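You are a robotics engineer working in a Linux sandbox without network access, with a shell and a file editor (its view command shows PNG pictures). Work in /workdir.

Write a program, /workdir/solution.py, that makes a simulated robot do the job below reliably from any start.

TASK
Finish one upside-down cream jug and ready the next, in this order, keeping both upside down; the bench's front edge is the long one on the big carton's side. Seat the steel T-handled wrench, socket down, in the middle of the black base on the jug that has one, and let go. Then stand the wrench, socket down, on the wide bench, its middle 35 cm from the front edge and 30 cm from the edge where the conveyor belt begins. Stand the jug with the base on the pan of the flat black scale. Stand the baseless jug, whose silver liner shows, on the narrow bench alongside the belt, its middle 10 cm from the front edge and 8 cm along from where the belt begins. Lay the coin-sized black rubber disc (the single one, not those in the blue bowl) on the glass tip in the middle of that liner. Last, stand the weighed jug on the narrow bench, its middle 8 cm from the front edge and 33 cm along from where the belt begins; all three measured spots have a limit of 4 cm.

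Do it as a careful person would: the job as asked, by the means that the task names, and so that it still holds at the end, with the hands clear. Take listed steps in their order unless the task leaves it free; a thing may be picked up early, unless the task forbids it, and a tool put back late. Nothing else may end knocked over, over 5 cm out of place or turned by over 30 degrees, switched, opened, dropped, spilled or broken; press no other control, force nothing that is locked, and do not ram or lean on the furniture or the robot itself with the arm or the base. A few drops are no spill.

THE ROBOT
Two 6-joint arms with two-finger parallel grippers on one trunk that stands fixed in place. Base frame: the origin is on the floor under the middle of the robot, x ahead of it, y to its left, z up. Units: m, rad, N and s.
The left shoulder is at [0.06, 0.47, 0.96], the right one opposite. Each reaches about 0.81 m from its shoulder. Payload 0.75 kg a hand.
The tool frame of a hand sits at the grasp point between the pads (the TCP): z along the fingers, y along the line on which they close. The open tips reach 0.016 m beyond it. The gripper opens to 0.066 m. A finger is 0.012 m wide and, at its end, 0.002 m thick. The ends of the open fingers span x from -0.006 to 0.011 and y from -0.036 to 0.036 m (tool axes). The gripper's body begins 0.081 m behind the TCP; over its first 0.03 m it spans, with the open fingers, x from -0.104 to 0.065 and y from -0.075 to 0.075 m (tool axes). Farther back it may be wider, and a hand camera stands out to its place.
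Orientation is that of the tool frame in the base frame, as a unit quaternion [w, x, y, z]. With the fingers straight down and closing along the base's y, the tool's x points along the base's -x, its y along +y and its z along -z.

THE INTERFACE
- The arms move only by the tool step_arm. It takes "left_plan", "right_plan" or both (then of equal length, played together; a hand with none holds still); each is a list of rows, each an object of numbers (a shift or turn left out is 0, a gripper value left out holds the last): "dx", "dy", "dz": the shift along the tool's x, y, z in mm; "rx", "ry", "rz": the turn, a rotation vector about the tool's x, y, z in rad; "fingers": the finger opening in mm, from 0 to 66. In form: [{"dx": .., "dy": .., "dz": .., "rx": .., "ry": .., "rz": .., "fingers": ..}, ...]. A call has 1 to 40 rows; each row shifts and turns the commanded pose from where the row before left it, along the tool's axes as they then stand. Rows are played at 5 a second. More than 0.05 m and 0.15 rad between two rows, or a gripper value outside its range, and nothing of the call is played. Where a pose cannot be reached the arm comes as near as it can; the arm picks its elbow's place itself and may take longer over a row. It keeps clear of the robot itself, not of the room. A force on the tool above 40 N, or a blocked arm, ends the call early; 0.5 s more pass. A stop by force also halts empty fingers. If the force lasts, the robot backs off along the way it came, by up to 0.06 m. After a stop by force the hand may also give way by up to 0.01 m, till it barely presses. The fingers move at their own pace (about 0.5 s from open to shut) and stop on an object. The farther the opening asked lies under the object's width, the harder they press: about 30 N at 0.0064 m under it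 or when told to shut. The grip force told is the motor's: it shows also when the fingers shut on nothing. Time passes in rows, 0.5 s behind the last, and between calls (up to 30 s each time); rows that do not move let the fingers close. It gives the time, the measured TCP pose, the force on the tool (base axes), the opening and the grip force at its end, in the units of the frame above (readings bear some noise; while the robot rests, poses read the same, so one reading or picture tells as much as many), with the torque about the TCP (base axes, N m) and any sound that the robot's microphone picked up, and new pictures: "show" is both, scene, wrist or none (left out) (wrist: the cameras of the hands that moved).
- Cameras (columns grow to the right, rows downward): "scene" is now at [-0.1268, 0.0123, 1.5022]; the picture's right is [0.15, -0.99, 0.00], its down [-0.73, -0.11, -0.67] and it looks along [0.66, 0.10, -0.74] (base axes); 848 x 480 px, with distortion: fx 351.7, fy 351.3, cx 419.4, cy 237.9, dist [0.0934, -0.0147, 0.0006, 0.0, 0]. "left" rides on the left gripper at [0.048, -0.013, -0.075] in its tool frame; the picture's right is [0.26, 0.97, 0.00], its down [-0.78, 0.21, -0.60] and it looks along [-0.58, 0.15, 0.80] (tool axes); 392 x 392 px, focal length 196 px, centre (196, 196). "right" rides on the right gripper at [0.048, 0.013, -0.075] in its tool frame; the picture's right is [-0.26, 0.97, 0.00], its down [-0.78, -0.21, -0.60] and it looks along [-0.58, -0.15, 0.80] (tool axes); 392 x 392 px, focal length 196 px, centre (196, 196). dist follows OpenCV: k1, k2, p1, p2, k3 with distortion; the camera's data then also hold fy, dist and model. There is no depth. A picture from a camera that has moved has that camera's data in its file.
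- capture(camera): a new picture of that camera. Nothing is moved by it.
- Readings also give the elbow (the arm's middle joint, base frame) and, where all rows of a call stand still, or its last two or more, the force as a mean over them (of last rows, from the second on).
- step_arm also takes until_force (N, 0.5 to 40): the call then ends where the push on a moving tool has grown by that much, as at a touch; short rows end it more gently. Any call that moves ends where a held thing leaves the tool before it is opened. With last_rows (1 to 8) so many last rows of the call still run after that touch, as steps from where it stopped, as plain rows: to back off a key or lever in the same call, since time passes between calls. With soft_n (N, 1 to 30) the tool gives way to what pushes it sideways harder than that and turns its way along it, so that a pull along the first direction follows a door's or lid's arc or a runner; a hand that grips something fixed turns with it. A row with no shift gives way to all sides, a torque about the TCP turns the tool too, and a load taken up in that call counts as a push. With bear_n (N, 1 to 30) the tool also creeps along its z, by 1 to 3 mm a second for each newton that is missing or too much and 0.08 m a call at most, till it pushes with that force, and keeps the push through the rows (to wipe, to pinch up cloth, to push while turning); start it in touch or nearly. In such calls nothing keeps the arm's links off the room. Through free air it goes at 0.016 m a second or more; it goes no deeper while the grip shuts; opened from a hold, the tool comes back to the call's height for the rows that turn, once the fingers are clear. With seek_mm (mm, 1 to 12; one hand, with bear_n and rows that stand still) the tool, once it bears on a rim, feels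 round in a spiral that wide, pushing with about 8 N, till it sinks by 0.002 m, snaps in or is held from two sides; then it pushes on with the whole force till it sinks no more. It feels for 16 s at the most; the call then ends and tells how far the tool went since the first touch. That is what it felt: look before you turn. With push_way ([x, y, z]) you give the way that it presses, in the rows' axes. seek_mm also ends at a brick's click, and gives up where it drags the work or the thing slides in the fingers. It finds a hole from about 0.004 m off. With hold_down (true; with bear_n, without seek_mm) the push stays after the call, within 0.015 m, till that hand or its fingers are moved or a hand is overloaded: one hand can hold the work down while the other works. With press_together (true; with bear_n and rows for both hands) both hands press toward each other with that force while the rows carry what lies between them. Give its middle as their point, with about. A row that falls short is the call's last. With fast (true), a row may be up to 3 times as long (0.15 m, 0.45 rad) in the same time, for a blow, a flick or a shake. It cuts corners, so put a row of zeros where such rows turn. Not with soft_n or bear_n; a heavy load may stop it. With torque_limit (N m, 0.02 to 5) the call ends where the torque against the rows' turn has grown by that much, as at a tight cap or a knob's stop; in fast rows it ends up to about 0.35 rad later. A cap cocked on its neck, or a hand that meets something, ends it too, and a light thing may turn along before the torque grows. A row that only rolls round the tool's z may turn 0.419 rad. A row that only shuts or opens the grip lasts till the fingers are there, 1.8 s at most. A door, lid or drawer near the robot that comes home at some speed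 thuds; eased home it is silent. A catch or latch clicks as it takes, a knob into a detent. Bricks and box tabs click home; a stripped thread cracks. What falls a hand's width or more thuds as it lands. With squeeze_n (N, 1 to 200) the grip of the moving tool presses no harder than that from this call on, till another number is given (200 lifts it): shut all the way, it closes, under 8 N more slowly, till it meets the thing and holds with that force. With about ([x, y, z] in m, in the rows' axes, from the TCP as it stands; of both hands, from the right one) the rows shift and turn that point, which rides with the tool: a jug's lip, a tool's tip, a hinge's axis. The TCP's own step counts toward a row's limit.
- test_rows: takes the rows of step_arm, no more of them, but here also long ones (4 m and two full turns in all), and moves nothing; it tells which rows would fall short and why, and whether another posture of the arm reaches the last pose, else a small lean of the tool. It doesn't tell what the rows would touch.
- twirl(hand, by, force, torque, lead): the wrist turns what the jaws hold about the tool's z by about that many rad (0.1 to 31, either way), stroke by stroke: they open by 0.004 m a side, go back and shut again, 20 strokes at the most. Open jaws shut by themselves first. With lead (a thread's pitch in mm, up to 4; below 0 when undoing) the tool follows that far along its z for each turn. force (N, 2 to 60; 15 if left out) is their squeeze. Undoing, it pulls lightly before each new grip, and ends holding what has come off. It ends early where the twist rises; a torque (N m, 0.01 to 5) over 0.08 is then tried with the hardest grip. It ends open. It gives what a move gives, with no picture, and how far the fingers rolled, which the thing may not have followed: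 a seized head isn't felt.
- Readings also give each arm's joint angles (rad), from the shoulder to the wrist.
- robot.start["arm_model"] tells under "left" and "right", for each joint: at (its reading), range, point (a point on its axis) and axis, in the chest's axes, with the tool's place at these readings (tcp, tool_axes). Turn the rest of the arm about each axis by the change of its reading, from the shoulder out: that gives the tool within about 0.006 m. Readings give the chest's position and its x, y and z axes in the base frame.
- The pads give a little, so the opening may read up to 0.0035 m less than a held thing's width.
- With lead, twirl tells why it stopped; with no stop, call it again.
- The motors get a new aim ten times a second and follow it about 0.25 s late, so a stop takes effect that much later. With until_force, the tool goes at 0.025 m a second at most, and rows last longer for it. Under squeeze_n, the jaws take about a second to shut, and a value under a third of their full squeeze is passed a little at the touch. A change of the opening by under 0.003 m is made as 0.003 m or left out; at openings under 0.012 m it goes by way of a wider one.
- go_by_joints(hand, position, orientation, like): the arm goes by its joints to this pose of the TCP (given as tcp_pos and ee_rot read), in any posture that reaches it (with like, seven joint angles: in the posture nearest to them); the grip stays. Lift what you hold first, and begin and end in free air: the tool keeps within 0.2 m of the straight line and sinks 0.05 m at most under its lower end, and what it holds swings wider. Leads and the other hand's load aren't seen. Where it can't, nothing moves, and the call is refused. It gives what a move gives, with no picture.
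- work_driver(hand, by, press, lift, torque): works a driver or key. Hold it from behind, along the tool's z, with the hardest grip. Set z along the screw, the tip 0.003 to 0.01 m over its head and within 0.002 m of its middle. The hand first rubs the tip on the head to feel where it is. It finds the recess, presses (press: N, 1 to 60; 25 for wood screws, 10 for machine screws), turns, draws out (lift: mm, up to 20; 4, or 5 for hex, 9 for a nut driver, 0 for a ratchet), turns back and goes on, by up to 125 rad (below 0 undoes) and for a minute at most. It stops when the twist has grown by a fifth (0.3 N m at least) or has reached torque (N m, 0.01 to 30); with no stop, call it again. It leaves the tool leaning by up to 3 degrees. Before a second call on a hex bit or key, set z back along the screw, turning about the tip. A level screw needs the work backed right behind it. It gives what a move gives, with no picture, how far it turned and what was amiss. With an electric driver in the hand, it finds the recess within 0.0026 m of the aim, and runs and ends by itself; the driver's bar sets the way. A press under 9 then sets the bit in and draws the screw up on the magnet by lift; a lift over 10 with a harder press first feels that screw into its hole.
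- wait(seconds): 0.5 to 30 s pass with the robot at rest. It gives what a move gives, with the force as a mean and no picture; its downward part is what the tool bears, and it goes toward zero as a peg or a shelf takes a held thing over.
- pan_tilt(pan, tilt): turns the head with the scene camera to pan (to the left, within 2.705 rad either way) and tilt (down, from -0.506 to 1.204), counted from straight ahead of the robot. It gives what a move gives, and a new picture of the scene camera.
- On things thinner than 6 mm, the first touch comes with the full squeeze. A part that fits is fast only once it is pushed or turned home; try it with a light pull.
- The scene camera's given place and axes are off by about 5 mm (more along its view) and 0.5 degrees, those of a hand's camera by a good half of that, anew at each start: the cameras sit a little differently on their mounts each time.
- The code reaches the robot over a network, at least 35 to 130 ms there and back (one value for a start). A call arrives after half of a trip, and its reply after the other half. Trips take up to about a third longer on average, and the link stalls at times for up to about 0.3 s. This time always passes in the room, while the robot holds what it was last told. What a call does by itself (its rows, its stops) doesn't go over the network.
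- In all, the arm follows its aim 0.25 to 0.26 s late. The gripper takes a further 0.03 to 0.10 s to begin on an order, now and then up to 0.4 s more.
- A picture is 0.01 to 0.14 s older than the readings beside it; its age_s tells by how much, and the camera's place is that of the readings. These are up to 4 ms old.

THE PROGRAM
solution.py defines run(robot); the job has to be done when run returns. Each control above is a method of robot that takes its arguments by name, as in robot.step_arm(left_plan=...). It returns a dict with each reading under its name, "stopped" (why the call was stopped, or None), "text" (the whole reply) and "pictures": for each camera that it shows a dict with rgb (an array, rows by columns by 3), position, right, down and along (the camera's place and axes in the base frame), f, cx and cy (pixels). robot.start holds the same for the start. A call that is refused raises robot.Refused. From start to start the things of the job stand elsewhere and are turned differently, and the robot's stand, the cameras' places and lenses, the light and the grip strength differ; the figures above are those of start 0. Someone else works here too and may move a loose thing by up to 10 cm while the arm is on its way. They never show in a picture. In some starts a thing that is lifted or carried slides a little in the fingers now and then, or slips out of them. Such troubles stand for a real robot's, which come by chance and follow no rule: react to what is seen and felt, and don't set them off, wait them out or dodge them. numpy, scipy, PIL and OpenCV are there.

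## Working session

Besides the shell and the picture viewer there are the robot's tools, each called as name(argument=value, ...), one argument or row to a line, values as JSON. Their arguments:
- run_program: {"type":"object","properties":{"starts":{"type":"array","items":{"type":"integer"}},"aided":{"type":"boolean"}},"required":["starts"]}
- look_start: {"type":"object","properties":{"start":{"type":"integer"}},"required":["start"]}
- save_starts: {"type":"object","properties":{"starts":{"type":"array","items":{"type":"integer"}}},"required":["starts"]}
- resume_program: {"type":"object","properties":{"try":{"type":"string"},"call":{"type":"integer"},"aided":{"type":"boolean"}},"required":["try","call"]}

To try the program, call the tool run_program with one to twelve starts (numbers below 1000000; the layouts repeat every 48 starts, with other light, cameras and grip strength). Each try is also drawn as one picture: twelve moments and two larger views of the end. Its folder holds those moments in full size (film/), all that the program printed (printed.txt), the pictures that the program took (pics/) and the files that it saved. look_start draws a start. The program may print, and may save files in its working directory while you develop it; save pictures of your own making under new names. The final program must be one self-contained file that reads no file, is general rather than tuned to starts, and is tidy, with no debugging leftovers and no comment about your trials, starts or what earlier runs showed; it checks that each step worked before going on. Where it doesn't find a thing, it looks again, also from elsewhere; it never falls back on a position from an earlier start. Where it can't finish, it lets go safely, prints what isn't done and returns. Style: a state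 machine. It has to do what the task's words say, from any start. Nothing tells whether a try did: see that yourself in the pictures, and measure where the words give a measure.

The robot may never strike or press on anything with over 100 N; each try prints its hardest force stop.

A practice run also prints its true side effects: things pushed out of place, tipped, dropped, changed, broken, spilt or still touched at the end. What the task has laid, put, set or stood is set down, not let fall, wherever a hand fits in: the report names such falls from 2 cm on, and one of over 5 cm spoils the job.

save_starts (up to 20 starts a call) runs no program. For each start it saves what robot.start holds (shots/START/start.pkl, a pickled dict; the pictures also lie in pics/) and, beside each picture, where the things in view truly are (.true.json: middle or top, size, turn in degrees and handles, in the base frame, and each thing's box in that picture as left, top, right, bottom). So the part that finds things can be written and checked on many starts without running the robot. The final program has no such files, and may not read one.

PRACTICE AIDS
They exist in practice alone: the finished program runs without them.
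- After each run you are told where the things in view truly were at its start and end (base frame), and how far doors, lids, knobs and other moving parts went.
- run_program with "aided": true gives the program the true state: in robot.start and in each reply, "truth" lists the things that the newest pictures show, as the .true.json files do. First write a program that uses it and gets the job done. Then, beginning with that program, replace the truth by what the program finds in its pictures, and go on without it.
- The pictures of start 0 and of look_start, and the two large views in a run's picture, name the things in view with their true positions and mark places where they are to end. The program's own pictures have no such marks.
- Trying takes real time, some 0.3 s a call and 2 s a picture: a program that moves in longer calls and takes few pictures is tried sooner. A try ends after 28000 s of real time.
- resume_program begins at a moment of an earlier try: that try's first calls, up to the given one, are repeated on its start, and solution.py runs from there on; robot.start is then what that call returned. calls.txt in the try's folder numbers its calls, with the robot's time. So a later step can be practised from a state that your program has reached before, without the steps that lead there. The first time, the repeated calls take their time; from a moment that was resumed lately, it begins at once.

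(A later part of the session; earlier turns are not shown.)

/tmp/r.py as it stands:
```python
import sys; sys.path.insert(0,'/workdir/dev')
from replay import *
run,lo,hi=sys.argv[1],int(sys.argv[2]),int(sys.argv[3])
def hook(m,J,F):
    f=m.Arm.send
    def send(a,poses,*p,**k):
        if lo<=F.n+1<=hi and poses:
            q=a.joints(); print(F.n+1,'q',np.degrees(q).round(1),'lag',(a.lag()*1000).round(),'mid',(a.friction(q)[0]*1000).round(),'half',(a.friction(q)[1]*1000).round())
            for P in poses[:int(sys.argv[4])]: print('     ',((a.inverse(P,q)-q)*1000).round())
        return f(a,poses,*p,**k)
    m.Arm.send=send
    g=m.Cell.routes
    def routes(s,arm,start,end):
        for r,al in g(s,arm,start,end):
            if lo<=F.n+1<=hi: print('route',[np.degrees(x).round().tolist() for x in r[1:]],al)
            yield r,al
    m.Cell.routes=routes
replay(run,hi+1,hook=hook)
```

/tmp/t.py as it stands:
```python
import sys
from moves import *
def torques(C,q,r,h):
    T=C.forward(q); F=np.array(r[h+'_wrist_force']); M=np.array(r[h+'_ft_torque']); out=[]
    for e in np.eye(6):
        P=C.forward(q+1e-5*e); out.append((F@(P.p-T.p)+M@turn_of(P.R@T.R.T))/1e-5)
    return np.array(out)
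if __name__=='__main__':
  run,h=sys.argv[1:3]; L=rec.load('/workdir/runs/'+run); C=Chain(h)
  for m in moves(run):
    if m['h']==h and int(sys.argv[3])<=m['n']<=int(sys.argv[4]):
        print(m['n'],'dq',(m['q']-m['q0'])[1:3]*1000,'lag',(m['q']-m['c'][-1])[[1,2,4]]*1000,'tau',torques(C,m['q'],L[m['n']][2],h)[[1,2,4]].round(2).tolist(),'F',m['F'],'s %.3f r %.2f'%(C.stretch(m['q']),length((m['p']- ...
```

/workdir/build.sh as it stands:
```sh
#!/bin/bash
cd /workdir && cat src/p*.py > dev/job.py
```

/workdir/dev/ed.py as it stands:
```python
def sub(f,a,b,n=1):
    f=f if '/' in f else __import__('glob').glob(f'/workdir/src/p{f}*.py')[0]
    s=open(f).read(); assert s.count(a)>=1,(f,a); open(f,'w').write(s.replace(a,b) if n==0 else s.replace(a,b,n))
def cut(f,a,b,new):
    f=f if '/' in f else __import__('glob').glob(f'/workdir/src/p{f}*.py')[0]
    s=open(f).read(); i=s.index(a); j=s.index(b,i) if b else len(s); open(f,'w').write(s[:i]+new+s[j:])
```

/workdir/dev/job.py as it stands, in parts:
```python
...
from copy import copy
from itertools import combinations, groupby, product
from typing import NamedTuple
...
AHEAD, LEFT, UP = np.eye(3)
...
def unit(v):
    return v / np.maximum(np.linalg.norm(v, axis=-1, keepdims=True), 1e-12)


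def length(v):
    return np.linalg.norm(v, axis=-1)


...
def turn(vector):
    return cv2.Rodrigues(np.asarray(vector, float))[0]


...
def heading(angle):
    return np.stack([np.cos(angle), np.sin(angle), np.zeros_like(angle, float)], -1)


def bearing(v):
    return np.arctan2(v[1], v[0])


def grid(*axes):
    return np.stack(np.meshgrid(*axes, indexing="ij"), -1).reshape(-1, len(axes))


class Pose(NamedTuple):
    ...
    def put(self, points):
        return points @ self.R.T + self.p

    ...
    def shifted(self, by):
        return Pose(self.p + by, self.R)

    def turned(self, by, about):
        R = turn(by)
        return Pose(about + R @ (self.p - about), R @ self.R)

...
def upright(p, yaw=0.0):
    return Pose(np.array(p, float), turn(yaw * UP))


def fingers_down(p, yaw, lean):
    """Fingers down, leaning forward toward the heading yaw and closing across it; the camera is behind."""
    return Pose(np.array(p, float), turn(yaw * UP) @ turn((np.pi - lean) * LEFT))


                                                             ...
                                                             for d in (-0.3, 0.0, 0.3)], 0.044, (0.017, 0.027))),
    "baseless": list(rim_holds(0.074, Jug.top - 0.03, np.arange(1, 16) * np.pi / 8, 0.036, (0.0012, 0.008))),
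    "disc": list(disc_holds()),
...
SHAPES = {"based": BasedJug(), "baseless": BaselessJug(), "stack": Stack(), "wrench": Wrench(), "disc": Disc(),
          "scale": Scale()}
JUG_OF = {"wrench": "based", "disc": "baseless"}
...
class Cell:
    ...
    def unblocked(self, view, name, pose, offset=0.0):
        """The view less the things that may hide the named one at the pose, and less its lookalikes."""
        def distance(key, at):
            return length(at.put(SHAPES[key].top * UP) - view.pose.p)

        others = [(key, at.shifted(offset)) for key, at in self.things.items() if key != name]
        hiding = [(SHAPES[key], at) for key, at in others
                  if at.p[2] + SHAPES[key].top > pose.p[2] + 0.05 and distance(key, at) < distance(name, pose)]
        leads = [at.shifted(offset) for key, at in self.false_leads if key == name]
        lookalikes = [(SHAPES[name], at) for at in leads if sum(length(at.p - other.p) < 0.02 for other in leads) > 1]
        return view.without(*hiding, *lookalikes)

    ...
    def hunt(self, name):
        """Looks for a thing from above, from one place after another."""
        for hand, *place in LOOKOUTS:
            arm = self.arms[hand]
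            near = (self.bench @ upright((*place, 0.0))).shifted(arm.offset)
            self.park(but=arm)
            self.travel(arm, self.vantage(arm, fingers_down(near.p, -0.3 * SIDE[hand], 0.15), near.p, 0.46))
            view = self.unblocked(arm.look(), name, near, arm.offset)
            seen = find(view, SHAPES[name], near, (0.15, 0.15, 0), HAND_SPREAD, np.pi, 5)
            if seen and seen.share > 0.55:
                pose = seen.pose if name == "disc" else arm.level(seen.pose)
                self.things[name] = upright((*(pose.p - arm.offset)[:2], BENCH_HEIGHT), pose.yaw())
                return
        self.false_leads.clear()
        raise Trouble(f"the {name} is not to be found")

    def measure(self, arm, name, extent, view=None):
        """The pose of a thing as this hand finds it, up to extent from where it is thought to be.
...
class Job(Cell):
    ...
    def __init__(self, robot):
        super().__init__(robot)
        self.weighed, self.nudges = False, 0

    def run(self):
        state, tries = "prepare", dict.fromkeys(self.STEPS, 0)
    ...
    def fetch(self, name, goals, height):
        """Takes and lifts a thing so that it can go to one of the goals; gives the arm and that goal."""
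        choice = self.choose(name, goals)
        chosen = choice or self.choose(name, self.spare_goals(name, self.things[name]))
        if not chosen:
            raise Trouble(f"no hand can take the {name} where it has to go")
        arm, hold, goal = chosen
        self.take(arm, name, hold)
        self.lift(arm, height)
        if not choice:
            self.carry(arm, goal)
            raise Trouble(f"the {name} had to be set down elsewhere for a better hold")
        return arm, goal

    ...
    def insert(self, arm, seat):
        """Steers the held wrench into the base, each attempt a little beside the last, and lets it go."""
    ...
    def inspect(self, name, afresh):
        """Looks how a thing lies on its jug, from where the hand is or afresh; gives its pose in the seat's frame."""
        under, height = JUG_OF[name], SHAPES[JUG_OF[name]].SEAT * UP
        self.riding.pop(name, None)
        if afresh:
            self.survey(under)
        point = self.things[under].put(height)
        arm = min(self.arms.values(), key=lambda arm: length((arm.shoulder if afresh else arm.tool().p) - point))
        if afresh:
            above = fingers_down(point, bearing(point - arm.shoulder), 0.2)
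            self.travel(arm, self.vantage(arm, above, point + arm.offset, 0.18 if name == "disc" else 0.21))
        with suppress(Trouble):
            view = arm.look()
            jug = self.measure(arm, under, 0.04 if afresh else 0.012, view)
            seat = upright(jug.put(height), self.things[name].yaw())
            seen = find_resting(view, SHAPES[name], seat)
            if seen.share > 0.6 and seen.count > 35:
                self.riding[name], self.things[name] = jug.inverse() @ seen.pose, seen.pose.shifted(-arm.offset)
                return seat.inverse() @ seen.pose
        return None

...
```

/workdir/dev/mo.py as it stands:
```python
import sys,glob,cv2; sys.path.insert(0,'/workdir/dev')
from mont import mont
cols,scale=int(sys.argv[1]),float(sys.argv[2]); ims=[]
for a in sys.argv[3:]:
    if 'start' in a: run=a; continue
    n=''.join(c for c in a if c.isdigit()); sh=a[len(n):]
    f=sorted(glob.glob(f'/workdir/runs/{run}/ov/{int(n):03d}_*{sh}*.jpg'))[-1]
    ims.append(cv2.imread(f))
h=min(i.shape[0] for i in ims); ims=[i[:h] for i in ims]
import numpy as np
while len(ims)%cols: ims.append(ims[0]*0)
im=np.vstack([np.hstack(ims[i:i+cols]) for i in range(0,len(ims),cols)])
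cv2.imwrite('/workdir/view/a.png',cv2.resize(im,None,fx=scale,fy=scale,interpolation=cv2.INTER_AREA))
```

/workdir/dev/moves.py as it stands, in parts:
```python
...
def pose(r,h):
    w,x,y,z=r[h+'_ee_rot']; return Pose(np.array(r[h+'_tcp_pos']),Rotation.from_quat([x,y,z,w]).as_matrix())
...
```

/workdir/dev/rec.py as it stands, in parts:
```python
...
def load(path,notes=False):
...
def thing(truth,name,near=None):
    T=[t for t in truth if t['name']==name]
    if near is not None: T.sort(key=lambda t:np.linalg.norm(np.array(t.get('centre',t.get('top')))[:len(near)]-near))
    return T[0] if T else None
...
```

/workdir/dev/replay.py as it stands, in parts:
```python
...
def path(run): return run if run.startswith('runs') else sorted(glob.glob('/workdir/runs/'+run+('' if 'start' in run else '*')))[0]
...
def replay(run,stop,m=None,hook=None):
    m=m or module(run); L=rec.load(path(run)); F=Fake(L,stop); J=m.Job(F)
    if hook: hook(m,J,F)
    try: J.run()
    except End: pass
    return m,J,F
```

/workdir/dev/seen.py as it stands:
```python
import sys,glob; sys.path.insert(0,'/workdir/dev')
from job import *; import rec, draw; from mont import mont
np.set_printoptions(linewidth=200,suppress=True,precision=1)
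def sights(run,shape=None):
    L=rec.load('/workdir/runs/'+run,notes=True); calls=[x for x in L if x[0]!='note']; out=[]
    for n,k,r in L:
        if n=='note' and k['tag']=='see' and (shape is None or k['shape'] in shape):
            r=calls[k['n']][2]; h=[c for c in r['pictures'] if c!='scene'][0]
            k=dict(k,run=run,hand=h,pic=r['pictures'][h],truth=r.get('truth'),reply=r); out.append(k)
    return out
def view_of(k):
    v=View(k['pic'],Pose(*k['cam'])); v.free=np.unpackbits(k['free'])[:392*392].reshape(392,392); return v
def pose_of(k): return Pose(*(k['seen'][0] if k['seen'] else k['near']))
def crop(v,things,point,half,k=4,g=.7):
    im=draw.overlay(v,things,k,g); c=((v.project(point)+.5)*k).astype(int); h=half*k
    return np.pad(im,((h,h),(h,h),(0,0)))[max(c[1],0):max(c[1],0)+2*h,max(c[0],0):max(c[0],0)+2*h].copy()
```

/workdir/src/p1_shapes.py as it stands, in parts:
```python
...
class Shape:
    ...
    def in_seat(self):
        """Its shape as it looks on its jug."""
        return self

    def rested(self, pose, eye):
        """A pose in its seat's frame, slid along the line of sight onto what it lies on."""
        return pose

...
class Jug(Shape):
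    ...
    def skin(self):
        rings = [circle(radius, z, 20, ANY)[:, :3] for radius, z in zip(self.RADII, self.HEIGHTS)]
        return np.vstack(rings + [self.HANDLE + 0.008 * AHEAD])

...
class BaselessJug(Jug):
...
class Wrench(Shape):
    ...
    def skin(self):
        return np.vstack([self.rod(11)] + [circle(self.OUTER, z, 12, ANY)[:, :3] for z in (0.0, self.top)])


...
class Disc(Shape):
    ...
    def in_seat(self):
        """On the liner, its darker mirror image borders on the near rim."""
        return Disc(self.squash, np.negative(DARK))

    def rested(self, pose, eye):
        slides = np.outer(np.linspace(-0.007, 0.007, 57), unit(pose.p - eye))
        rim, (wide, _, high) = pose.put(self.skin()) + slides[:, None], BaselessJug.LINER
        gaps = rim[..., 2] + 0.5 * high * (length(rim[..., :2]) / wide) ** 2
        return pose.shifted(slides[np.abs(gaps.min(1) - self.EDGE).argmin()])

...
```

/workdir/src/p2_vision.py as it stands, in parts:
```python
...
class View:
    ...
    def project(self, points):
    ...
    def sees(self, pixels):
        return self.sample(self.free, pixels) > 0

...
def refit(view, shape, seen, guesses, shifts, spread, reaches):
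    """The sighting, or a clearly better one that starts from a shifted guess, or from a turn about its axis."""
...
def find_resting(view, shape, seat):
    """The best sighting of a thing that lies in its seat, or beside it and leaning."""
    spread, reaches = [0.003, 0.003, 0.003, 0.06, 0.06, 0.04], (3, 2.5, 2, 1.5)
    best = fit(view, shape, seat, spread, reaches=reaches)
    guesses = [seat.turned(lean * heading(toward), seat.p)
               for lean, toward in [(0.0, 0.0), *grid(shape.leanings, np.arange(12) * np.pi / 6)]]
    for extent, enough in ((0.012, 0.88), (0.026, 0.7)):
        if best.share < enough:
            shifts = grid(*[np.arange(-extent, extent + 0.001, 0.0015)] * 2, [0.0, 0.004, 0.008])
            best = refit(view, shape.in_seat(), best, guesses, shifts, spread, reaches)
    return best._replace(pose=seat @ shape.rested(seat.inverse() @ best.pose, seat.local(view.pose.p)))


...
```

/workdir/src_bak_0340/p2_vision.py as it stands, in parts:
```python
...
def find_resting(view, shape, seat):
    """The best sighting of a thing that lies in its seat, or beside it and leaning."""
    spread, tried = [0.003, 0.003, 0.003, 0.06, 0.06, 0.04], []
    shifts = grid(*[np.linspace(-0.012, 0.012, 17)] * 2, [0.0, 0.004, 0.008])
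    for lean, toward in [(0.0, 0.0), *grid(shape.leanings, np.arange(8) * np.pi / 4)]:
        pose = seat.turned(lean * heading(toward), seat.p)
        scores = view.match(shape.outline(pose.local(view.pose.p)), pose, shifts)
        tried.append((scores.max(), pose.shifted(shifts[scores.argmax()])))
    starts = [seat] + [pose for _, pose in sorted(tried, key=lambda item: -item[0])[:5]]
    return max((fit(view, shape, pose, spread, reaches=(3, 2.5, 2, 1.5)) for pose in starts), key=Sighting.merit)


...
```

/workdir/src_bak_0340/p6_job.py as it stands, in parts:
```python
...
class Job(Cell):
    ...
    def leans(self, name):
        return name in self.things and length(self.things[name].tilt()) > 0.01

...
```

```bash
cd /workdir && ./py dev/mo.py 2 0.9 036_start19 274Disc 278Disc; awk '/^class BaselessJug/,/^class Wrench\(/' src/p1_shapes.py; cat > /tmp/c.py <<'E'
import sys; sys.path.insert(0,'/workdir/dev')
from replay import *
m,J,F=replay('036_start19',280)
print(J.riding, J.things['disc'], J.things['baseless'])
E
./py /tmp/c.py
```

```text
class BaselessJug(Jug):
    SEAT, LIP = 0.223, 0.007   # the height of the liner's dome, and of the glass tip over it
    LINER = np.array([0.0633, 0.0633, 0.0445])

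    def round_outline(self, eye):
        bore = circle(self.BORE - self.flare(eye), self.top, self.dense(40, eye), DARK)
        return np.vstack([super().round_outline(eye), bore])

    def liner(self, eye):
        """The dome's outline, as far as it shows through the opening."""
        rows = egg((self.SEAT - self.LINER[2]) * UP, self.LINER, eye, self.dense(36, eye), ANY)
        opening = rows[:, :3] + (eye - rows[:, :3]) * (self.top - rows[:, 2:3]) / (eye[2] - rows[:, 2:3])
        return rows[(length(opening[:, :2]) < self.BORE - 0.004) & (rows[:, 2] > 0.185)]

    def outline(self, eye, round_part=True, turning_part=True):
        near = round_part and length(eye - self.top * UP) < 0.35
        return np.vstack([super().outline(eye, round_part, turning_part), self.liner(eye) if near else NO_OUTLINE])

    def has_colour(self, view, pose):
        return self.darkness(view, pose) < 0.9


class Wrench(Shape):
Trouble while laying the disc on the glass tip: the right arm was stopped: stopped in row 14 (right hand): the held thing left the tool; the commanded pose is now the measured one.
Trouble while laying the disc on the glass tip: no hand can take the disc where it has to go.
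{} Pose(p=array([0.757, 0.36 , 0.72 ]), R=array([[ 1.   ,  0.002,  0.   ],
       [-0.002,  1.   ,  0.   ],
       [ 0.   ,  0.   ,  1.   ]])) Pose(p=array([ 0.438, -0.022,  0.72 ]), R=array([[ 0.996, -0.092,  0.   ],
       [ 0.092,  0.996,  0.   ],
       [ 0.   ,  0.   ,  1.   ]]))
```

View /workdir/view/a.png

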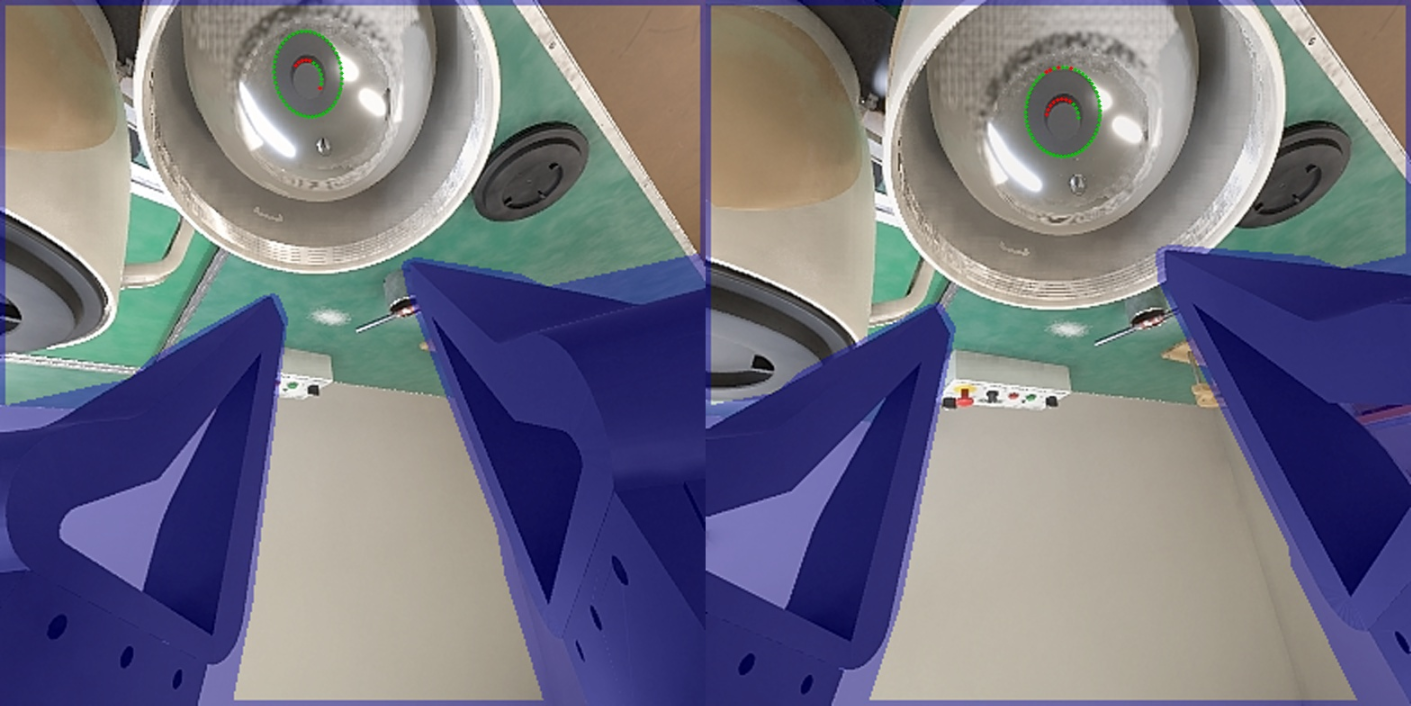

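```bash
cd /workdir && cat > /tmp/e2.py <<'E'
from ed import *
sub('1','''    def liner(self, eye):
''','''    @classmethod
    def dome(cls, radius):
        """The height of the liner at a distance from the axis, counted from its top."""
        wide, _, high = cls.LINER
        return high * (np.sqrt(1 - np.minimum(radius / wide, 1) ** 2) - 1)

    def liner(self, eye):
''')
cut('1','''        rim, (wide, _, high) = pose.put''','''        return pose.shifted(slides''','''        rim = pose.put(self.skin()) + slides[:, None]
        gaps = rim[..., 2] - BaselessJug.dome(length(rim[..., :2]))
''')
sub('1','''    def rested(self, pose, eye):
        slides''','''    def strays(self):
        """Flat on the dome."""
        places = [np.r_[xy, BaselessJug.dome(length(xy))] for xy in grid(*[np.arange(-3, 4) * 0.015] * 2) if length(xy) < 0.05]
        normals = unit((places + BaselessJug.LINER * UP) / BaselessJug.LINER ** 2)
        return [Pose(p, turn(np.cross(UP, n))) for p, n in zip(places, normals)]

    def rested(self, pose, eye):
        slides''')
sub('1','''    def rested(self, pose, eye):
        """A pose''','''    def leans(self):
        """Poses in its seat's frame, upright or leaning, near which it may lie if it has just missed its seat."""
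        return [Pose(np.zeros(3), turn(lean * heading(toward)))
                for lean, toward in [(0.0, 0.0), *grid(self.leanings, np.arange(12) * np.pi / 6)]]

    def strays(self):
        """The same if it has come down farther off."""
        return [pose.shifted(by) for pose in self.leans() for by in grid(*[[-0.014, 0.014]] * 2, [0.004])]

    def rested(self, pose, eye):
        """A pose''')
cut('2','''    guesses = [seat.turned(lean''','''    return best._replace''','''    shifts = grid(*[np.linspace(-0.012, 0.012, 17)] * 2, [0.0, 0.004, 0.008])
    if best.share < 0.88:
        best = refit(view, shape.in_seat(), best, [seat @ pose for pose in shape.leans()], shifts, spread, reaches)
    if best.share < 0.75:
        best = refit(view, shape, best, [seat @ pose for pose in shape.strays()], shifts - 0.004 * UP, spread, reaches)
''')
sub('5','''        hiding = [(SHAPES[key], at) for key, at in others
                  if at.p[2] + SHAPES[key].top > pose.p[2] + 0.05 and distance(key, at) < distance(name, pose)]
''','''        hiding = [(SHAPES[key], at) for key, at in others if at.p[2] + SHAPES[key].top > pose.p[2] + 0.05
                  and (name == "disc" or distance(key, at) < distance(name, pose))]
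''')
sub('5','''        self.false_leads.clear()
''','''        self.false_leads.clear()
        if JUG_OF.get(name) in self.things:    # the next look goes to its jug
            self.things[name] = self.things[JUG_OF[name]].shifted(SHAPES[JUG_OF[name]].SEAT * UP)
''')
sub('6','''        if not chosen:
''','''        if not chosen:
            self.false_leads += [(name, self.things[name])] * 2 * (name == "disc")
''')
sub('6','''            above = fingers_down(point, bearing(point - arm.shoulder), 0.2)
''','''            above = fingers_down(point, bearing(point - arm.shoulder) + next(self.slants), 0.2)
''')
sub('6','''        self.weighed, self.nudges = False, 0
''','''        self.weighed, self.nudges = False, 0
        self.slants = cycle([0.0, 0.7, -0.7])    # so that looks at the same thing differ
''')
sub('0','combinations, groupby','combinations, cycle, groupby')
E
PYTHONPATH=dev python3 /tmp/e2.py && ./build.sh && cat /tmp/rs.py && ./py /tmp/rs.py 036_start19 036_start16 036_start17 034_start10 034_start12 032_start0 032_start10 035_start3 035_start9 028_start2 | cut -c1-200
```

```text
import sys,time; sys.path.insert(0,'/workdir/dev')
from seen import *
ims=[]
for run in sys.argv[1:]:
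    for k in sights(run,['Disc']):
        if k['how']!='rest': continue
        v=view_of(k); seat=Pose(*k['near']); d=rec.thing(k['truth'],'rubber tip guard'); t=rec.thing(k['truth'],'glass tip of the liner')
        s=find_resting(v,Disc(),seat); m=(np.array(d['centre'])-t['top'])*1000-[0,0,4] if t and d else 0
        o=pose_of(k)
        print(run[4:],k['n'],f"old {k['seen'][1]:.2f} t{np.degrees(length(o.tilt())):.0f} {(o.p-seat.p)*1000} new {s.share:.2f}/{s.count} t{np.degrees(length(s.pose.tilt())):.0f} {(s.pose.put(.0036*UP)-seat.p)*1000-[0,0,3.6]} true t{d and d['tilt']} {m}")
        ims.append(crop(v,[(Disc().in_seat(),s.pose)],s.pose.p,40,3)); cv2.putText(ims[-1],str(k['n']),(3,15),0,.5,(0,255,255))
ims=ims[:24]
while len(ims)%6: ims.append(ims[0]*0)
cv2.imwrite('/workdir/view/a.png',np.vstack([np.hstack(ims[i:i+6]) for i in range(0,len(ims),6)]))
start19 274 old 0.59 t22 [-18.  -21.2  -2.8] new 1.00/63 t17 [-18.3 -21.9  -3.7] true t15 [-20. -20.  -3.]
start19 278 old 0.60 t22 [-19.7 -20.   -2.5] new 1.00/71 t18 [-19.6 -19.9  -4.2] true t15 [-20. -20.  -3.]
start16 200 old 0.75 t24 [ 0.2 -1.4  6. ] new 0.76/58 t24 [ 0.2 -2.9  5.7] true t23 [ 0. -3.  6.]
start16 222 old 1.00 t1 [ 0.1 -0.1  0.2] new 1.00/75 t1 [ 0.1 -0.2  0.2] true t0 [0. 0. 0.]
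start17 196 old 0.82 t26 [-0.5 -0.9  6.4] new 0.81/59 t26 [-1.3 -2.2  6. ] true t23 [-1. -3.  6.]
start17 218 old 0.73 t0 [0.7 0.6 0.1] new 0.77/57 t1 [0.7 0.6 0.3] true t0 [0. 1. 1.]
start10 236 old 0.85 t25 [-0.5 -0.6  6.2] new 0.84/61 t25 [-1.7 -1.4  5.7] true t23 [-3. -1.  6.]
start10 240 old 0.69 t4 [-2.2 -0.1  4.7] new 0.74/51 t5 [-2.1  0.   3.3] true t23 [-3. -1.  6.]
start12 204 old 0.85 t22 [1.5 2.  5.3] new 0.82/65 t23 [2.4 1.8 5.4] true t21 [2. 0. 5.]
start12 208 old 0.94 t22 [4.8 2.2 4.6] new 0.93/62 t21 [6.  2.3 4.4] true t21 [2. 0. 5.]
start12 225 old 0.95 t1 [-0.9  1.   0.5] new 0.95/70 t1 [-0.8  0.9  0.5] true t0 [-1.  0.  0.]
start0 237 old 0.78 t24 [-1.2  1.2  5.8] new 0.79/58 t24 [-2.6  1.3  5.4] true t24 [-3.  0.  6.]
start0 241 old 0.77 t24 [-2.   3.3  5.7] new 0.78/52 t24 [-3.4  3.5  5.3] true t24 [-3.  0.  6.]
start0 268 old 0.67 t25 [-0.   0.1  6.3] new 0.66/48 t25 [-1.7  0.3  6. ] true t24 [-3.  0.  6.]
start0 272 old 0.74 t26 [2.4 4.2 6.6] new 0.76/51 t26 [0.7 3.9 6.5] true t24 [-3.  0.  6.]
start0 289 old 0.61 t25 [-0.3  0.1  6.4] new 0.61/47 t24 [-2.   0.8  5.8] true t24 [-3.  1.  6.]
start0 293 old 0.72 t26 [3.9 5.2 6.7] new 0.72/50 t25 [2.8 5.8 6.1] true t24 [-3.  1.  6.]
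start0 315 old 0.82 t0 [ 2.4 -0.   0.5] new 0.82/63 t1 [ 2.3 -0.   0.5] true t0 [0. 0. 1.]
start10 405 old 0.95 t2 [0.1 0.8 0.5] new 0.95/70 t2 [0.1 0.7 0.5] true t0 [0. 0. 1.]
start3 211 old 0.99 t0 [1.2 0.5 0.3] new 0.99/73 t0 [1.1 0.5 0.3] true t0 [0. 0. 1.]
start9 361 old 1.00 t1 [-0.3 -0.   0.3] new 1.00/74 t1 [-0.3 -0.1  0.3] true t0 [-1.  0.  1.]
start2 249 old 0.77 t25 [-5.5  5.4  3.1] new 0.78/49 t25 [-7.2  4.9  4.6] true t26 [-7.  4.  5.]
start2 253 old 0.89 t26 [-5.7  5.4  6.1] new 0.77/53 t26 [-6.6  6.8  4.8] true t26 [-7.  4.  5.]
start2 272 old 0.81 t25 [-1.6  8.1  1.5] new 0.76/51 t24 [-3.6  7.2  4.6] true t26 [-4.  6.  5.]
start2 276 old 0.91 t25 [-1.1  8.8  4.8] new 0.76/52 t24 [-1.5 10.3  4. ] true t26 [-4.  6.  5.]
start2 485 old 0.84 t17 [ 15.7 -15.7  -1.9] new 0.90/64 t13 [ 16.5 -16.2  -2.4] true t15 [ 15. -17.  -2.]
start2 489 old 0.92 t19 [ 16.4 -14.3  -1.4] new 0.95/61 t14 [ 17.  -15.1  -1.6] true t15 [ 15. -17.  -2.]
start2 713 old 0.70 t26 [8.5 5.2 2.1] new 0.80/60 t26 [8.  3.3 5. ] true t26 [8. 3. 5.]
start2 717 old 0.73 t26 [6.4 5.7 4.3] new 0.82/55 t26 [7.8 5.3 4.7] true t26 [8. 3. 5.]
start2 736 old 0.74 t25 [10.3 -3.7  0.6] new 0.70/46 t24 [10.2 -0.8  4.1] true t25 [10. -1.  4.]
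start2 740 old 0.77 t24 [9.9 2.5 2. ] new 0.87/60 t25 [10.4  1.   4.2] true t25 [10. -1.  4.]
start2 961 old 0.60 t26 [-7.1 12.5  3.8] new 0.62/21 t38 [-56.6  33.6 -17.3] true t79 [-44. -56. 175.]
start2 965 old 0.63 t6 [25.4 13.9  9. ] new 0.73/27 t19 [44.  27.8 -7.2] true t164 [ 48.  28. -20.]
start2 988 old 0.64 t23 [26.  18.2  8.2] new 0.66/46 t30 [ 47.9  31.  -14. ] true t164 [ 48.  28. -20.]
start2 992 old 0.68 t22 [29.1 17.5  8.5] new 0.48/33 t27 [-5.9  8.6  4.4] true t164 [ 48.  28. -20.]
start2 1025 old 0.52 t29 [-2.2 -5.9  7.9] new 0.72/43 t35 [ 20.1 -40.8 -19.7] true t166 [ 50.  26. -20.]
start2 1029 old 0.51 t24 [-7.1  5.7 -0.7] new 0.60/37 t19 [44.4 17.5 -5.4] true t166 [ 50.  26. -20.]
```

```bash
cd /workdir && cat > /tmp/e3.py <<'E'
from ed import *
sub('2','''        best = refit(view, shape, best, [seat @ pose for pose in shape.strays()], shifts - 0.004 * UP, spread, reaches)
''','''        far = refit(view, shape, best, [seat @ pose for pose in shape.strays()], shifts - 0.004 * UP, spread, reaches)
        best = far if far.share > shape.least_share + 0.1 else best
''')
E
PYTHONPATH=dev python3 /tmp/e3.py && ./build.sh && cat > /tmp/bare.py <<'E'
import sys,time; sys.path.insert(0,'/workdir/dev')
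from seen import *
for run in sys.argv[1:]:
    out=[]
    for k in sights(run,['BaselessJug']):
        if k['how']!='find' or not k['seen']: continue
        d=rec.thing(k['truth'],'rubber tip guard')
        if d and .9<d['centre'][2]<1.05: continue
        v=view_of(k); j=pose_of(k); seat=upright(j.put(BaselessJug.SEAT*UP))
        if length(v.pose.p-seat.p)>.24 or not v.sees(v.project(seat.p[None]))[0]: continue
        t=time.time(); s=find_resting(v,Disc(),seat); out.append(f"{s.share:.2f}/{s.count} r{length((s.pose.p-seat.p)[:2])*1000:.0f} {time.time()-t:.0f}s")
    print(run,out)
E
./py /tmp/bare.py $(cd runs; ls -d 036* 035*)
```

```text
035_start13 ['0.42/19 r13 0s']
035_start18 ['0.73/16 r20 0s']
035_start26 ['0.33/16 r18 0s']
035_start3 ['0.48/26 r5 0s']
035_start7 ['0.64/16 r19 1s']
035_start9 ['0.40/16 r16 0s']
036_start11 ['0.37/26 r16 0s']
036_start14 ['0.59/17 r14 1s']
036_start16 ['0.36/28 r15 0s']
036_start17 ['0.42/32 r14 0s']
036_start19 ['0.82/14 r11 0s']
036_start8 ['0.82/33 r34 0s']
```

```bash
cd /workdir && cat dev/exp_nudge.py | head -40; cat dev/state.py; awk '/^#.*stand_wrench/{f=1} /^#.*weigh_jug/{f=0} f' runs/036_start8/out.txt | grep -v ' S ' | cut -c1-175 | head -30;  awk '/^#.*stand_wrench/{exit} 1' runs/036_start19/out.txt | grep -v ' S \|fingers\|by_joints\|check_load\|held H\|find H' | cut -c1-175 | head -50
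```

```text
import sys; sys.path.insert(0,'/workdir/dev')
import numpy as np, rec, job, stub, traceback
from job import *
def run(robot):
    sys.stdout=open('out.txt','w',buffering=1)
    R=rec.Rec(robot); stub.instrument(R); J=Job(R); rec.restore(J,job)
    for a in J.arms.values(): a.reset()
    for off in [None,(3.5,0),(0,3.5),(-3,-3),(7,-5)]:
      try:
        if off:
            print('OFF',off)
            jug=J.things['baseless']; J.tried_holds.clear()
            goals=[(upright(jug.put(BaselessJug.SEAT*UP),yaw),0.2*abs(yaw)) for yaw in np.arange(-12,12)*np.pi/12]
            arm,seat=J.fetch('disc',goals,.03)
            seat=jug.inverse()@seat.shifted(np.r_[off,0]/1000)
            J.compare(arm,seat,.012); J.steer(arm,seat,.025); J.hover(arm,seat,.007); J.steer(arm,seat,.008); J.release(arm)
        for k in range(3):
            if J.is_seated('disc'): print('SEATED after',k); break
            print('NUDGE',J.nudge_disc())
      except Exception: traceback.print_exc(file=sys.stdout); J.let_go(); J.is_seated('disc')
    sys.stdout=sys.__stdout__
import sys,pickle,io,contextlib
from replay import *
run,stop=sys.argv[1],int(sys.argv[2]); S={}
def plain(x):
    if hasattr(x,'_fields'): return (type(x).__name__,[plain(v) for v in x])
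    return x
def hook(m,J,F):
    f=m.Arm.send
    def send(a,*p,**k):
        if F.n==stop and not S:
            S.update(arms={h:{n:plain(getattr(b,n)) for n in ('aim','sag','skew','mount','offset','load')} for h,b in J.arms.items()},things={n:plain(p) for n,p in J.things.items()},bench=plain(J.bench)); raise End
        return f(a,*p,**k)
    m.Arm.send=send
with contextlib.redirect_stdout(io.StringIO()): replay(run,stop+5,hook=hook)
pickle.dump(S,open('/workdir/dev/state.pkl','wb')); print(S['arms']['left']['sag'],S['arms']['right']['sag'])
#57 stand_wrench t=93.6 socket w [ 379. -172. 1000.] y-146 t0 z0.964; based va [ 383. -148.  841.] y79 t0 z0.72; baseless [425.  87. 841.] y-168 t0 z0.72; rubber t [ 380. -260
  #59-59 choose left z [0.52, -0.77, -0.36] p [ 328.  -200.7 1029.2] q [ 72.5  42.   56.  -48.8  20.9 -36.9] dyaw 30 q [ 18.8  48.4 100.6 -10.4 -38.1 -84.3] cpu 0.1
  #61 find H WrenchedJug 0.72/179 [ 395.6 -158.5  721.1] yaw 81.6 tilt [ 1.8 -1.8] d [16.7  1.7  1. ]
  #63 find H WrenchedJug 0.57/136 [ 388.3 -177.3  716. ] yaw 81.2 tilt [0.7 0.2] d [  5.2 -10.1  -5.2]
  #59-72 take w 6.0 off [ 17.9 -12.4  -4. ] skew [-0.5 -0.9 -2.4] held-nominal [ 0.8 -3.3 -1.3] cpu 2.7
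  #75 held H Wrench 0.43/69 [ 389.3 -165.8 1001.2] yaw 46.2 tilt [6.3 4.6] d [3.1 9.8 4.2]
  #74-75 check_load w 6.0 socket w [ 380. -177. 1038.] y-149 t11 z0.988 cpu 2.8
  #76 STOP stretch 0.590 the left arm was stopped: stopped in row 15 (left hand): the force on the tool passed its limit at 40 N (the readings are from after the stop); the co
  #77 STOP stretch 0.593 the left arm was stopped: stopped in row 7 (left hand): the force on the tool passed its limit at 40 N (the readings are from after the stop); the com
  #78 STOP stretch 0.593 the left arm was stopped: stopped in row 5 (left hand): the force on the tool passed its limit at 40 N (the readings are from after the stop); the com
  #79 STOP stretch 0.593 the left arm was stopped: stopped in row 3 (left hand): the force on the tool passed its limit at 40 N (the readings are from after the stop); the com
Trouble with the wrench: the left arm was stopped: stopped in row 3 (left hand): the force on the tool passed its limit at 40 N (the readings are from after the stop); the com
  #80-81 by_joints [ 20.   49.8  79.5 -16.6 -13.  -75.7] [ 20.1  48.5  79.6 -18.2 -12.4 -74. ] t 154.1 cpu 0.0
  #83 held H Wrench 0.43/63 [664.5 269.5 746.1] yaw 39.7 tilt [-9.   3.4] d [ 10.3 -14.1  -2.8]
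  #82-83 check_load w 6.0 socket w [646. 304. 793.] y-120 t9 z0.748 cpu 2.7
  #85 held H Wrench 0.41/61 [674.4 260.4 733.8] yaw 36.7 tilt [-12.8   0.1] d [ 13.9 -17.8  -3.5]
  #84-85 check_load w 6.0 socket w [650. 303. 781.] y-120 t9 z0.736 cpu 2.6
  #86-92 touch_down True lag [ -6.6   3.5 -12.7] F [-14.0, 5.9, 7.7] cpu 0.0
#96 stand_wrench t=177.1 socket w [652. 305. 756.] y-117 t0 z0.72; based va [ 382. -148.  841.] y79 t0 z0.72; baseless [425.  87. 841.] y-168 t0 z0.72; rubber t [ 380. -260.  
  #97-98 by_joints [  17.2    4.8   99.6   52.4   12.  -143.3] [  17.5    5.6  100.2   52.7   11.5 -143.9] t 182.3 cpu 0.0
#0 prepare t=0.0 socket w [ 438. -288.  756.] y-136 t0 z0.72; based va [433. -98. 841.] y78 t0 z0.72; baseless [525. 139. 841.] y-1 t0 z0.72; rubber t [ 430. -210.  724.] y-90
  #1-4 calibrate [ 44.6 -12.8 -72.9] cpu 0.2
  #6-9 calibrate [ 48.8  15.3 -76. ] cpu 0.2
#10 seat_wrench t=16.0 socket w [ 438. -288.  756.] y-136 t0 z0.72; based va [433. -98. 841.] y78 t0 z0.72; baseless [525. 139. 841.] y-1 t0 z0.72; rubber t [ 430. -210.  724.
  #10-10 is_seated False true [  10.2 -165.5 -244. ] t0 dyaw 11.0 cpu 0.0
  #11-11 choose right z [0.25, 0.24, -0.94] p [ 439.5 -282.6  782.3] q [ 22.9  24.3 118.6  21.9  19.7 -41. ] dyaw -12 q [45.5 16.9 76.2 -4.7 67.4 13.7] cpu 0.1
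  #11-20 take w 7.3 off [ 1.2 -3.3  1.7] skew [-0.6 -0.7  0.2] held-nominal [ 1.1  0.  -0.2] cpu 0.4
  #24-25 compare est [ 38.3 -27.7  48.5] [-1.2 -4.3 -3. ] true [ 34.2 -32.5  46. ] t5 dyaw -4.0 cpu 0.7
  #27-28 compare est [-1.3 -3.1 13.6] [-0.   0.1  0.1] true [-1.8 -3.5 14. ] t1 dyaw -1.0 cpu 0.1
  #28-37 inch [ 1.3  3.1 -0. ] lead [-2.4 11.8  1.9  0.5 -1.8 -0.8] cpu 0.0
  #37-38 compare est [ 0.4 -0.1 11.4] [-0.1 -0.5  0.2] true [ 0.2 -1.5 12. ] t1 dyaw -1.0 cpu 2.8
  #39-40 compare est [-0.5 -1.  13.9] [ 0.   0.4 -0.2] true [-0.8 -1.5 14. ] t1 dyaw -1.0 cpu 0.1
  #40-47 inch [ 0.5  1.  -0. ] lead [-0.8 16.3  0.6 -3.1  4.4  5.5] cpu 0.0
  #47-48 compare est [ 0.1  0.2 12.1] [ 0.2  0.4 -0.1] true [ 0.2 -0.5 13. ] t1 dyaw -1.0 cpu 0.1
  #48-78 inch [ -0.1  -0.2 -10.1] lead [-0.7 34.5  7.3  2.1  9.8  1.5] cpu 0.1
  #78-79 compare est [-2.1 -0.8  5. ] [-0.6  8.1 -1.8] true [ 0.2 -0.5  6. ] t7 dyaw -1.0 cpu 2.7
  #82-83 compare est [ 0.3  1.2 13.6] [ 0.7 -3.2 -0.2] true [-1.8 -1.5 13. ] t4 dyaw 1.0 cpu 2.6
  #84-85 compare est [-0.3 -1.5 15.4] [-0.1 -0.1  0.3] true [-1.8 -2.5 15. ] t1 dyaw 1.0 cpu 2.5
  #85-90 inch [ 0.3  1.5 -0. ] lead [ 0.5 15.9 -2.4  1.1  1.3 -2.7] cpu 0.0
  #90-91 compare est [-0.3  0.3 13.6] [-0.2 -0.1  0.3] true [-1.8 -0.5 14. ] t1 dyaw 1.0 cpu 0.1
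  #91-111 inch [  0.3  -0.3 -11.6] lead [ 2.2 23.6  4.2  2.3  2.   1.3] cpu 0.1
  #111-112 compare est [-0.9  1.3  0.5] [0.  1.1 0.3] true [0.2 0.5 1. ] t1 dyaw 1.0 cpu 0.1
  #112-115 touch_down True lag [ 1.2  0.6 -1. ] F [11.7, 10.7, 16.7] cpu 0.0
#119 seat_wrench t=150.3 socket w [ 428. -121. 1000.] y-146 t0 z0.964; based va [433. -98. 841.] y78 t0 z0.72; baseless [525. 139. 841.] y-1 t0 z0.72; rubber t [ 430. -210.  7
  #120 rest H Wrench 0.89/287 [ 426.8 -126.   966.4] yaw 38.2 tilt [-2.1  0.2] d [-0.2  3.4 -0.3]
  #119-120 is_seated True true [0.2 1.5 0. ] t0 dyaw 1.0 cpu 1.2
```

```bash
cd /workdir && ./py /tmp/t.py 036_start8 left 70 82; ./py /tmp/r.py 036_start8 76 80 40 2>&1 | grep -v '^Trouble' | awk '/^route/{n++; if(n>3) next} /q \[/{k=0; n=0} /^      /{k++; if (k>18) next} 1' | cut -c1-170 | head -90; ./py - <<'E'
import sys; sys.path.insert(0,'/workdir/dev')
import rec
L=rec.load('/workdir/runs/036_start8')
for c in range(75,81): r=L[c][2]; print(c,r['left_wrist_force'],r['left_ft_torque'],r['left_joint angles'])
E
```

```text
70 dq [ -7. -23.] lag [54.7  3.7  5.8] tau [5.62, 3.65, 0.84] F [ 0.4  1.4 -8.1] s 0.584 r 0.74 g 0.0
71 dq [ 0. -3.] lag [29.2  1.9  9.6] tau [0.99, 1.28, 0.84] F [-0.2  5.6 -2. ] s 0.585 r 0.74 g 0.2
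72 dq [0. 2.] lag [29.2  3.9  9.6] tau [-0.37, 0.0, 0.13] F [-1.   1.7  0.3] s 0.584 r 0.74 g 32.0
73 dq [  2. -98.] lag [78.6 13.6  6.4] tau [7.52, 1.47, -2.02] F [  8.9 -27.1  -6.5] s 0.592 r 0.74 g 32.0
74 dq [0. 0.] lag [52.1  7.7  7.3] tau [4.86, 3.25, 1.02] F [-0.5  1.8 -7.1] s 0.592 r 0.74 g 31.8
75 dq [ 0. -2.] lag [52.1  5.7  7.3] tau [6.02, 4.83, 1.92] F [ -3.2   9.5 -10.2] s 0.592 r 0.74 g 31.9
80 dq [-14. 335.] lag [ 12.8 -20.7  13.4] tau [0.38, -0.92, -0.46] F [ 7.4 -4.1 -0.1] s 0.563 r 0.74 g 32.1
82 dq [-64. 339.] lag [65.3  4.9  9. ] tau [9.16, 1.31, 2.52] F [ 17.3  -6.5 -18.5] s 0.437 r 0.62 g 32.2
route [[20.0, 49.0, 36.0, -36.0, 32.0, -51.0], [20.0, 49.0, 89.0, -13.0, -23.0, -82.0], [20.0, 45.0, 98.0, -8.0, -32.0, -87.0]] 0.018
76 q [ 72.2  49.1  36.1 -36.   32.2 -51.3] lag [-0. 52.  6. 10.  8. 10.] mid [-0. 52.  8.  3.  9.  8.] half [ 3. 27.  8.  2.  4.  3.]
      [ -8. -52.  -6. -10.  -8. -10.]
      [-22. -52.  -6. -10.  -8. -10.]
      [-45. -52.  -6. -10.  -8. -10.]
      [-76. -52.  -6. -10.  -8. -10.]
      [-113.  -52.   -6.  -10.   -8.  -10.]
      [-156.  -52.   -6.  -10.   -8.  -10.]
      [-204.  -52.   -6.  -10.   -8.  -10.]
      [-256.  -52.   -6.  -10.   -8.  -10.]
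      [-311.  -52.   -6.  -10.   -8.  -10.]
      [-369.  -52.   -6.  -10.   -8.  -10.]
      [-428.  -52.   -6.  -10.   -8.  -10.]
      [-487.  -52.   -6.  -10.   -8.  -10.]
      [-546.  -52.   -6.  -10.   -8.  -10.]
      [-603.  -52.   -6.  -10.   -8.  -10.]
      [-659.  -52.   -6.  -10.   -8.  -10.]
      [-711.  -52.   -6.  -10.   -8.  -10.]
      [-759.  -52.   -6.  -10.   -8.  -10.]
      [-802.  -52.   -6.  -10.   -8.  -10.]
77 q [ 40.9  49.7  37.7 -36.4  32.1 -49.6] lag [ 0. -0.  0.  0.  0.  0.] mid [-0. 52.  8.  3.  9.  8.] half [ 3. 28.  8.  2.  4.  3.]
      [  1. -82. -23.   1.   1. -18.]
      [  5. -88. -36.   5.  -3. -32.]
      [  6. -91. -43.   6.  -2. -40.]
      [-58. -91. -43.   6.  -2. -40.]
      [-113.  -91.  -43.    6.   -2.  -40.]
      [-165.  -91.  -43.    6.   -2.  -40.]
      [-213.  -91.  -43.    6.   -2.  -40.]
      [-256.  -91.  -43.    6.   -2.  -40.]
      [-294.  -91.  -43.    6.   -2.  -40.]
      [-324.  -91.  -43.    6.   -2.  -40.]
      [-347.  -91.  -43.    6.   -2.  -40.]
      [-362.  -91.  -43.    6.   -2.  -40.]
      [-367.  -91.  -43.    6.   -2.  -40.]
      [-367.  -38.  -20.   10.  -19.  -44.]
      [-367.  -38.    1.   19.  -41.  -56.]
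      [-367.  -38.   34.   34.  -75.  -75.]
      [-367.  -38.   78.   53. -120. -100.]
      [-367.  -38.  130.   76. -175. -130.]
78 q [ 40.5  49.9  34.9 -35.5  32.4 -51.4] lag [ 0.  0. -0.  0.  0.  0.] mid [-0. 52.  8.  3.  9.  8.] half [ 3. 28.  8.  2.  4.  3.]
      [  6. -86. -17.  -8.   1.   0.]
      [  8. -93. -17. -10.   8.   1.]
      [ 11. -41.  11. -12. -10.  -3.]
      [ 13. -41.  22. -14. -18.  -3.]
      [-50. -41.  22. -14. -18.  -3.]
      [-106.  -41.   22.  -14.  -18.   -3.]
      [-158.  -41.   22.  -14.  -18.   -3.]
      [-206.  -41.   22.  -14.  -18.   -3.]
      [-249.  -41.   22.  -14.  -18.   -3.]
      [-286.  -41.   22.  -14.  -18.   -3.]
      [-317.  -41.   22.  -14.  -18.   -3.]
      [-340.  -41.   22.  -14.  -18.   -3.]
      [-354.  -41.   22.  -14.  -18.   -3.]
      [-359.  -41.   22.  -14.  -18.   -3.]
      [-359.  -41.   29.   -5.  -25.  -13.]
      [-359.  -41.   50.    4.  -47.  -25.]
      [-359.  -41.   83.   19.  -82.  -44.]
      [-359.  -41.  127.   38. -127.  -69.]
79 q [ 40.9  49.8  35.1 -36.3  32.8 -49.9] lag [ 0.  0.  0. -0. -0.  0.] mid [-0. 52.  8.  3.  9.  8.] half [ 3. 28.  8.  2.  4.  3.]
      [  0. -86. -17.   1.  -2. -17.]
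      [  1. -92. -17.   2.   2. -23.]
      [  1. -39.   9.   4. -16. -29.]
      [  1. -39.  17.   6. -24. -35.]
      [-59. -39.  17.   6. -24. -35.]
      [-114.  -39.   17.    6.  -24.  -35.]
      [-166.  -39.   17.    6.  -24.  -35.]
      [-214.  -39.   17.    6.  -24.  -35.]
      [-257.  -39.   17.    6.  -24.  -35.]
      [-295.  -39.   17.    6.  -24.  -35.]
      [-325.  -39.   17.    6.  -24.  -35.]
      [-348.  -39.   17.    6.  -24.  -35.]
      [-363.  -39.   17.    6.  -24.  -35.]
      [-368.  -39.   17.    6.  -24.  -35.]
      [-368.  -39.   25.    9.  -32.  -39.]
      [-368.  -39.   46.   18.  -54.  -51.]
      [-368.  -40.   79.   33.  -88.  -70.]
      [-368.  -40.  122.   52. -133.  -95.]
route [[20.0, 50.0, 35.0, -36.0, 33.0, -49.0], [20.0, 50.0, 89.0, -13.0, -22.0, -81.0], [20.0, 45.0, 98.0, -8.0, -32.0, -87.0]] 0.018
80 q [ 41.   49.8  35.3 -36.2  32.9 -49.1] lag [-0. -0.  0. -0. -0.  0.] mid [-0. 52.  8.  3.  9.  8.] half [ 3. 28.  8.  2.  4.  3.]
      [-13.   0.  -0.   0.   0.  -0.]
      [-41.   0.  -0.   0.   0.  -0.]
      [-81.   0.  -0.   0.   0.  -0.]
      [-131.    0.   -0.    0.    0.   -0.]
      [-185.    0.   -0.    0.    0.   -0.]
      [-239.    0.   -0.    0.    0.   -0.]
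      [-289.    0.   -0.    0.    0.   -0.]
      [-330.    0.   -0.    0.    0.   -0.]
      [-357.    0.   -0.    0.    0.   -0.]
      [-368.    0.   -0.    0.    0.   -0.]
      [-368.  -27.    8.    3.  -22.  -15.]
75 [-3.2, 9.5, -10.2] [-0.5, 0.0, -0.2] [1.258, 0.857, 0.0, 0.63, -0.628, 0.562, -0.895]
76 [-20.0, 16.2, -7.4] [-0.35, -0.26, -0.1] [0.714, 0.867, 0.0, 0.658, -0.635, 0.56, -0.866]
77 [-0.5, 0.4, -1.3] [-0.24, -0.17, -0.07] [0.707, 0.869, 0.0, 0.609, -0.62, 0.567, -0.897]
78 [-2.6, 2.6, -2.4] [-0.26, -0.31, -0.27] [0.716, 0.869, 0.0, 0.613, -0.634, 0.572, -0.871]
79 [5.0, -3.3, 0.0] [-0.4, -0.06, -0.17] [0.716, 0.869, 0.0, 0.616, -0.632, 0.574, -0.857]
80 [7.4, -4.1, -0.1] [-0.16, 0.37, 0.17] [0.344, 0.855, 0.0, 0.951, -0.442, 0.204, -1.103]
```

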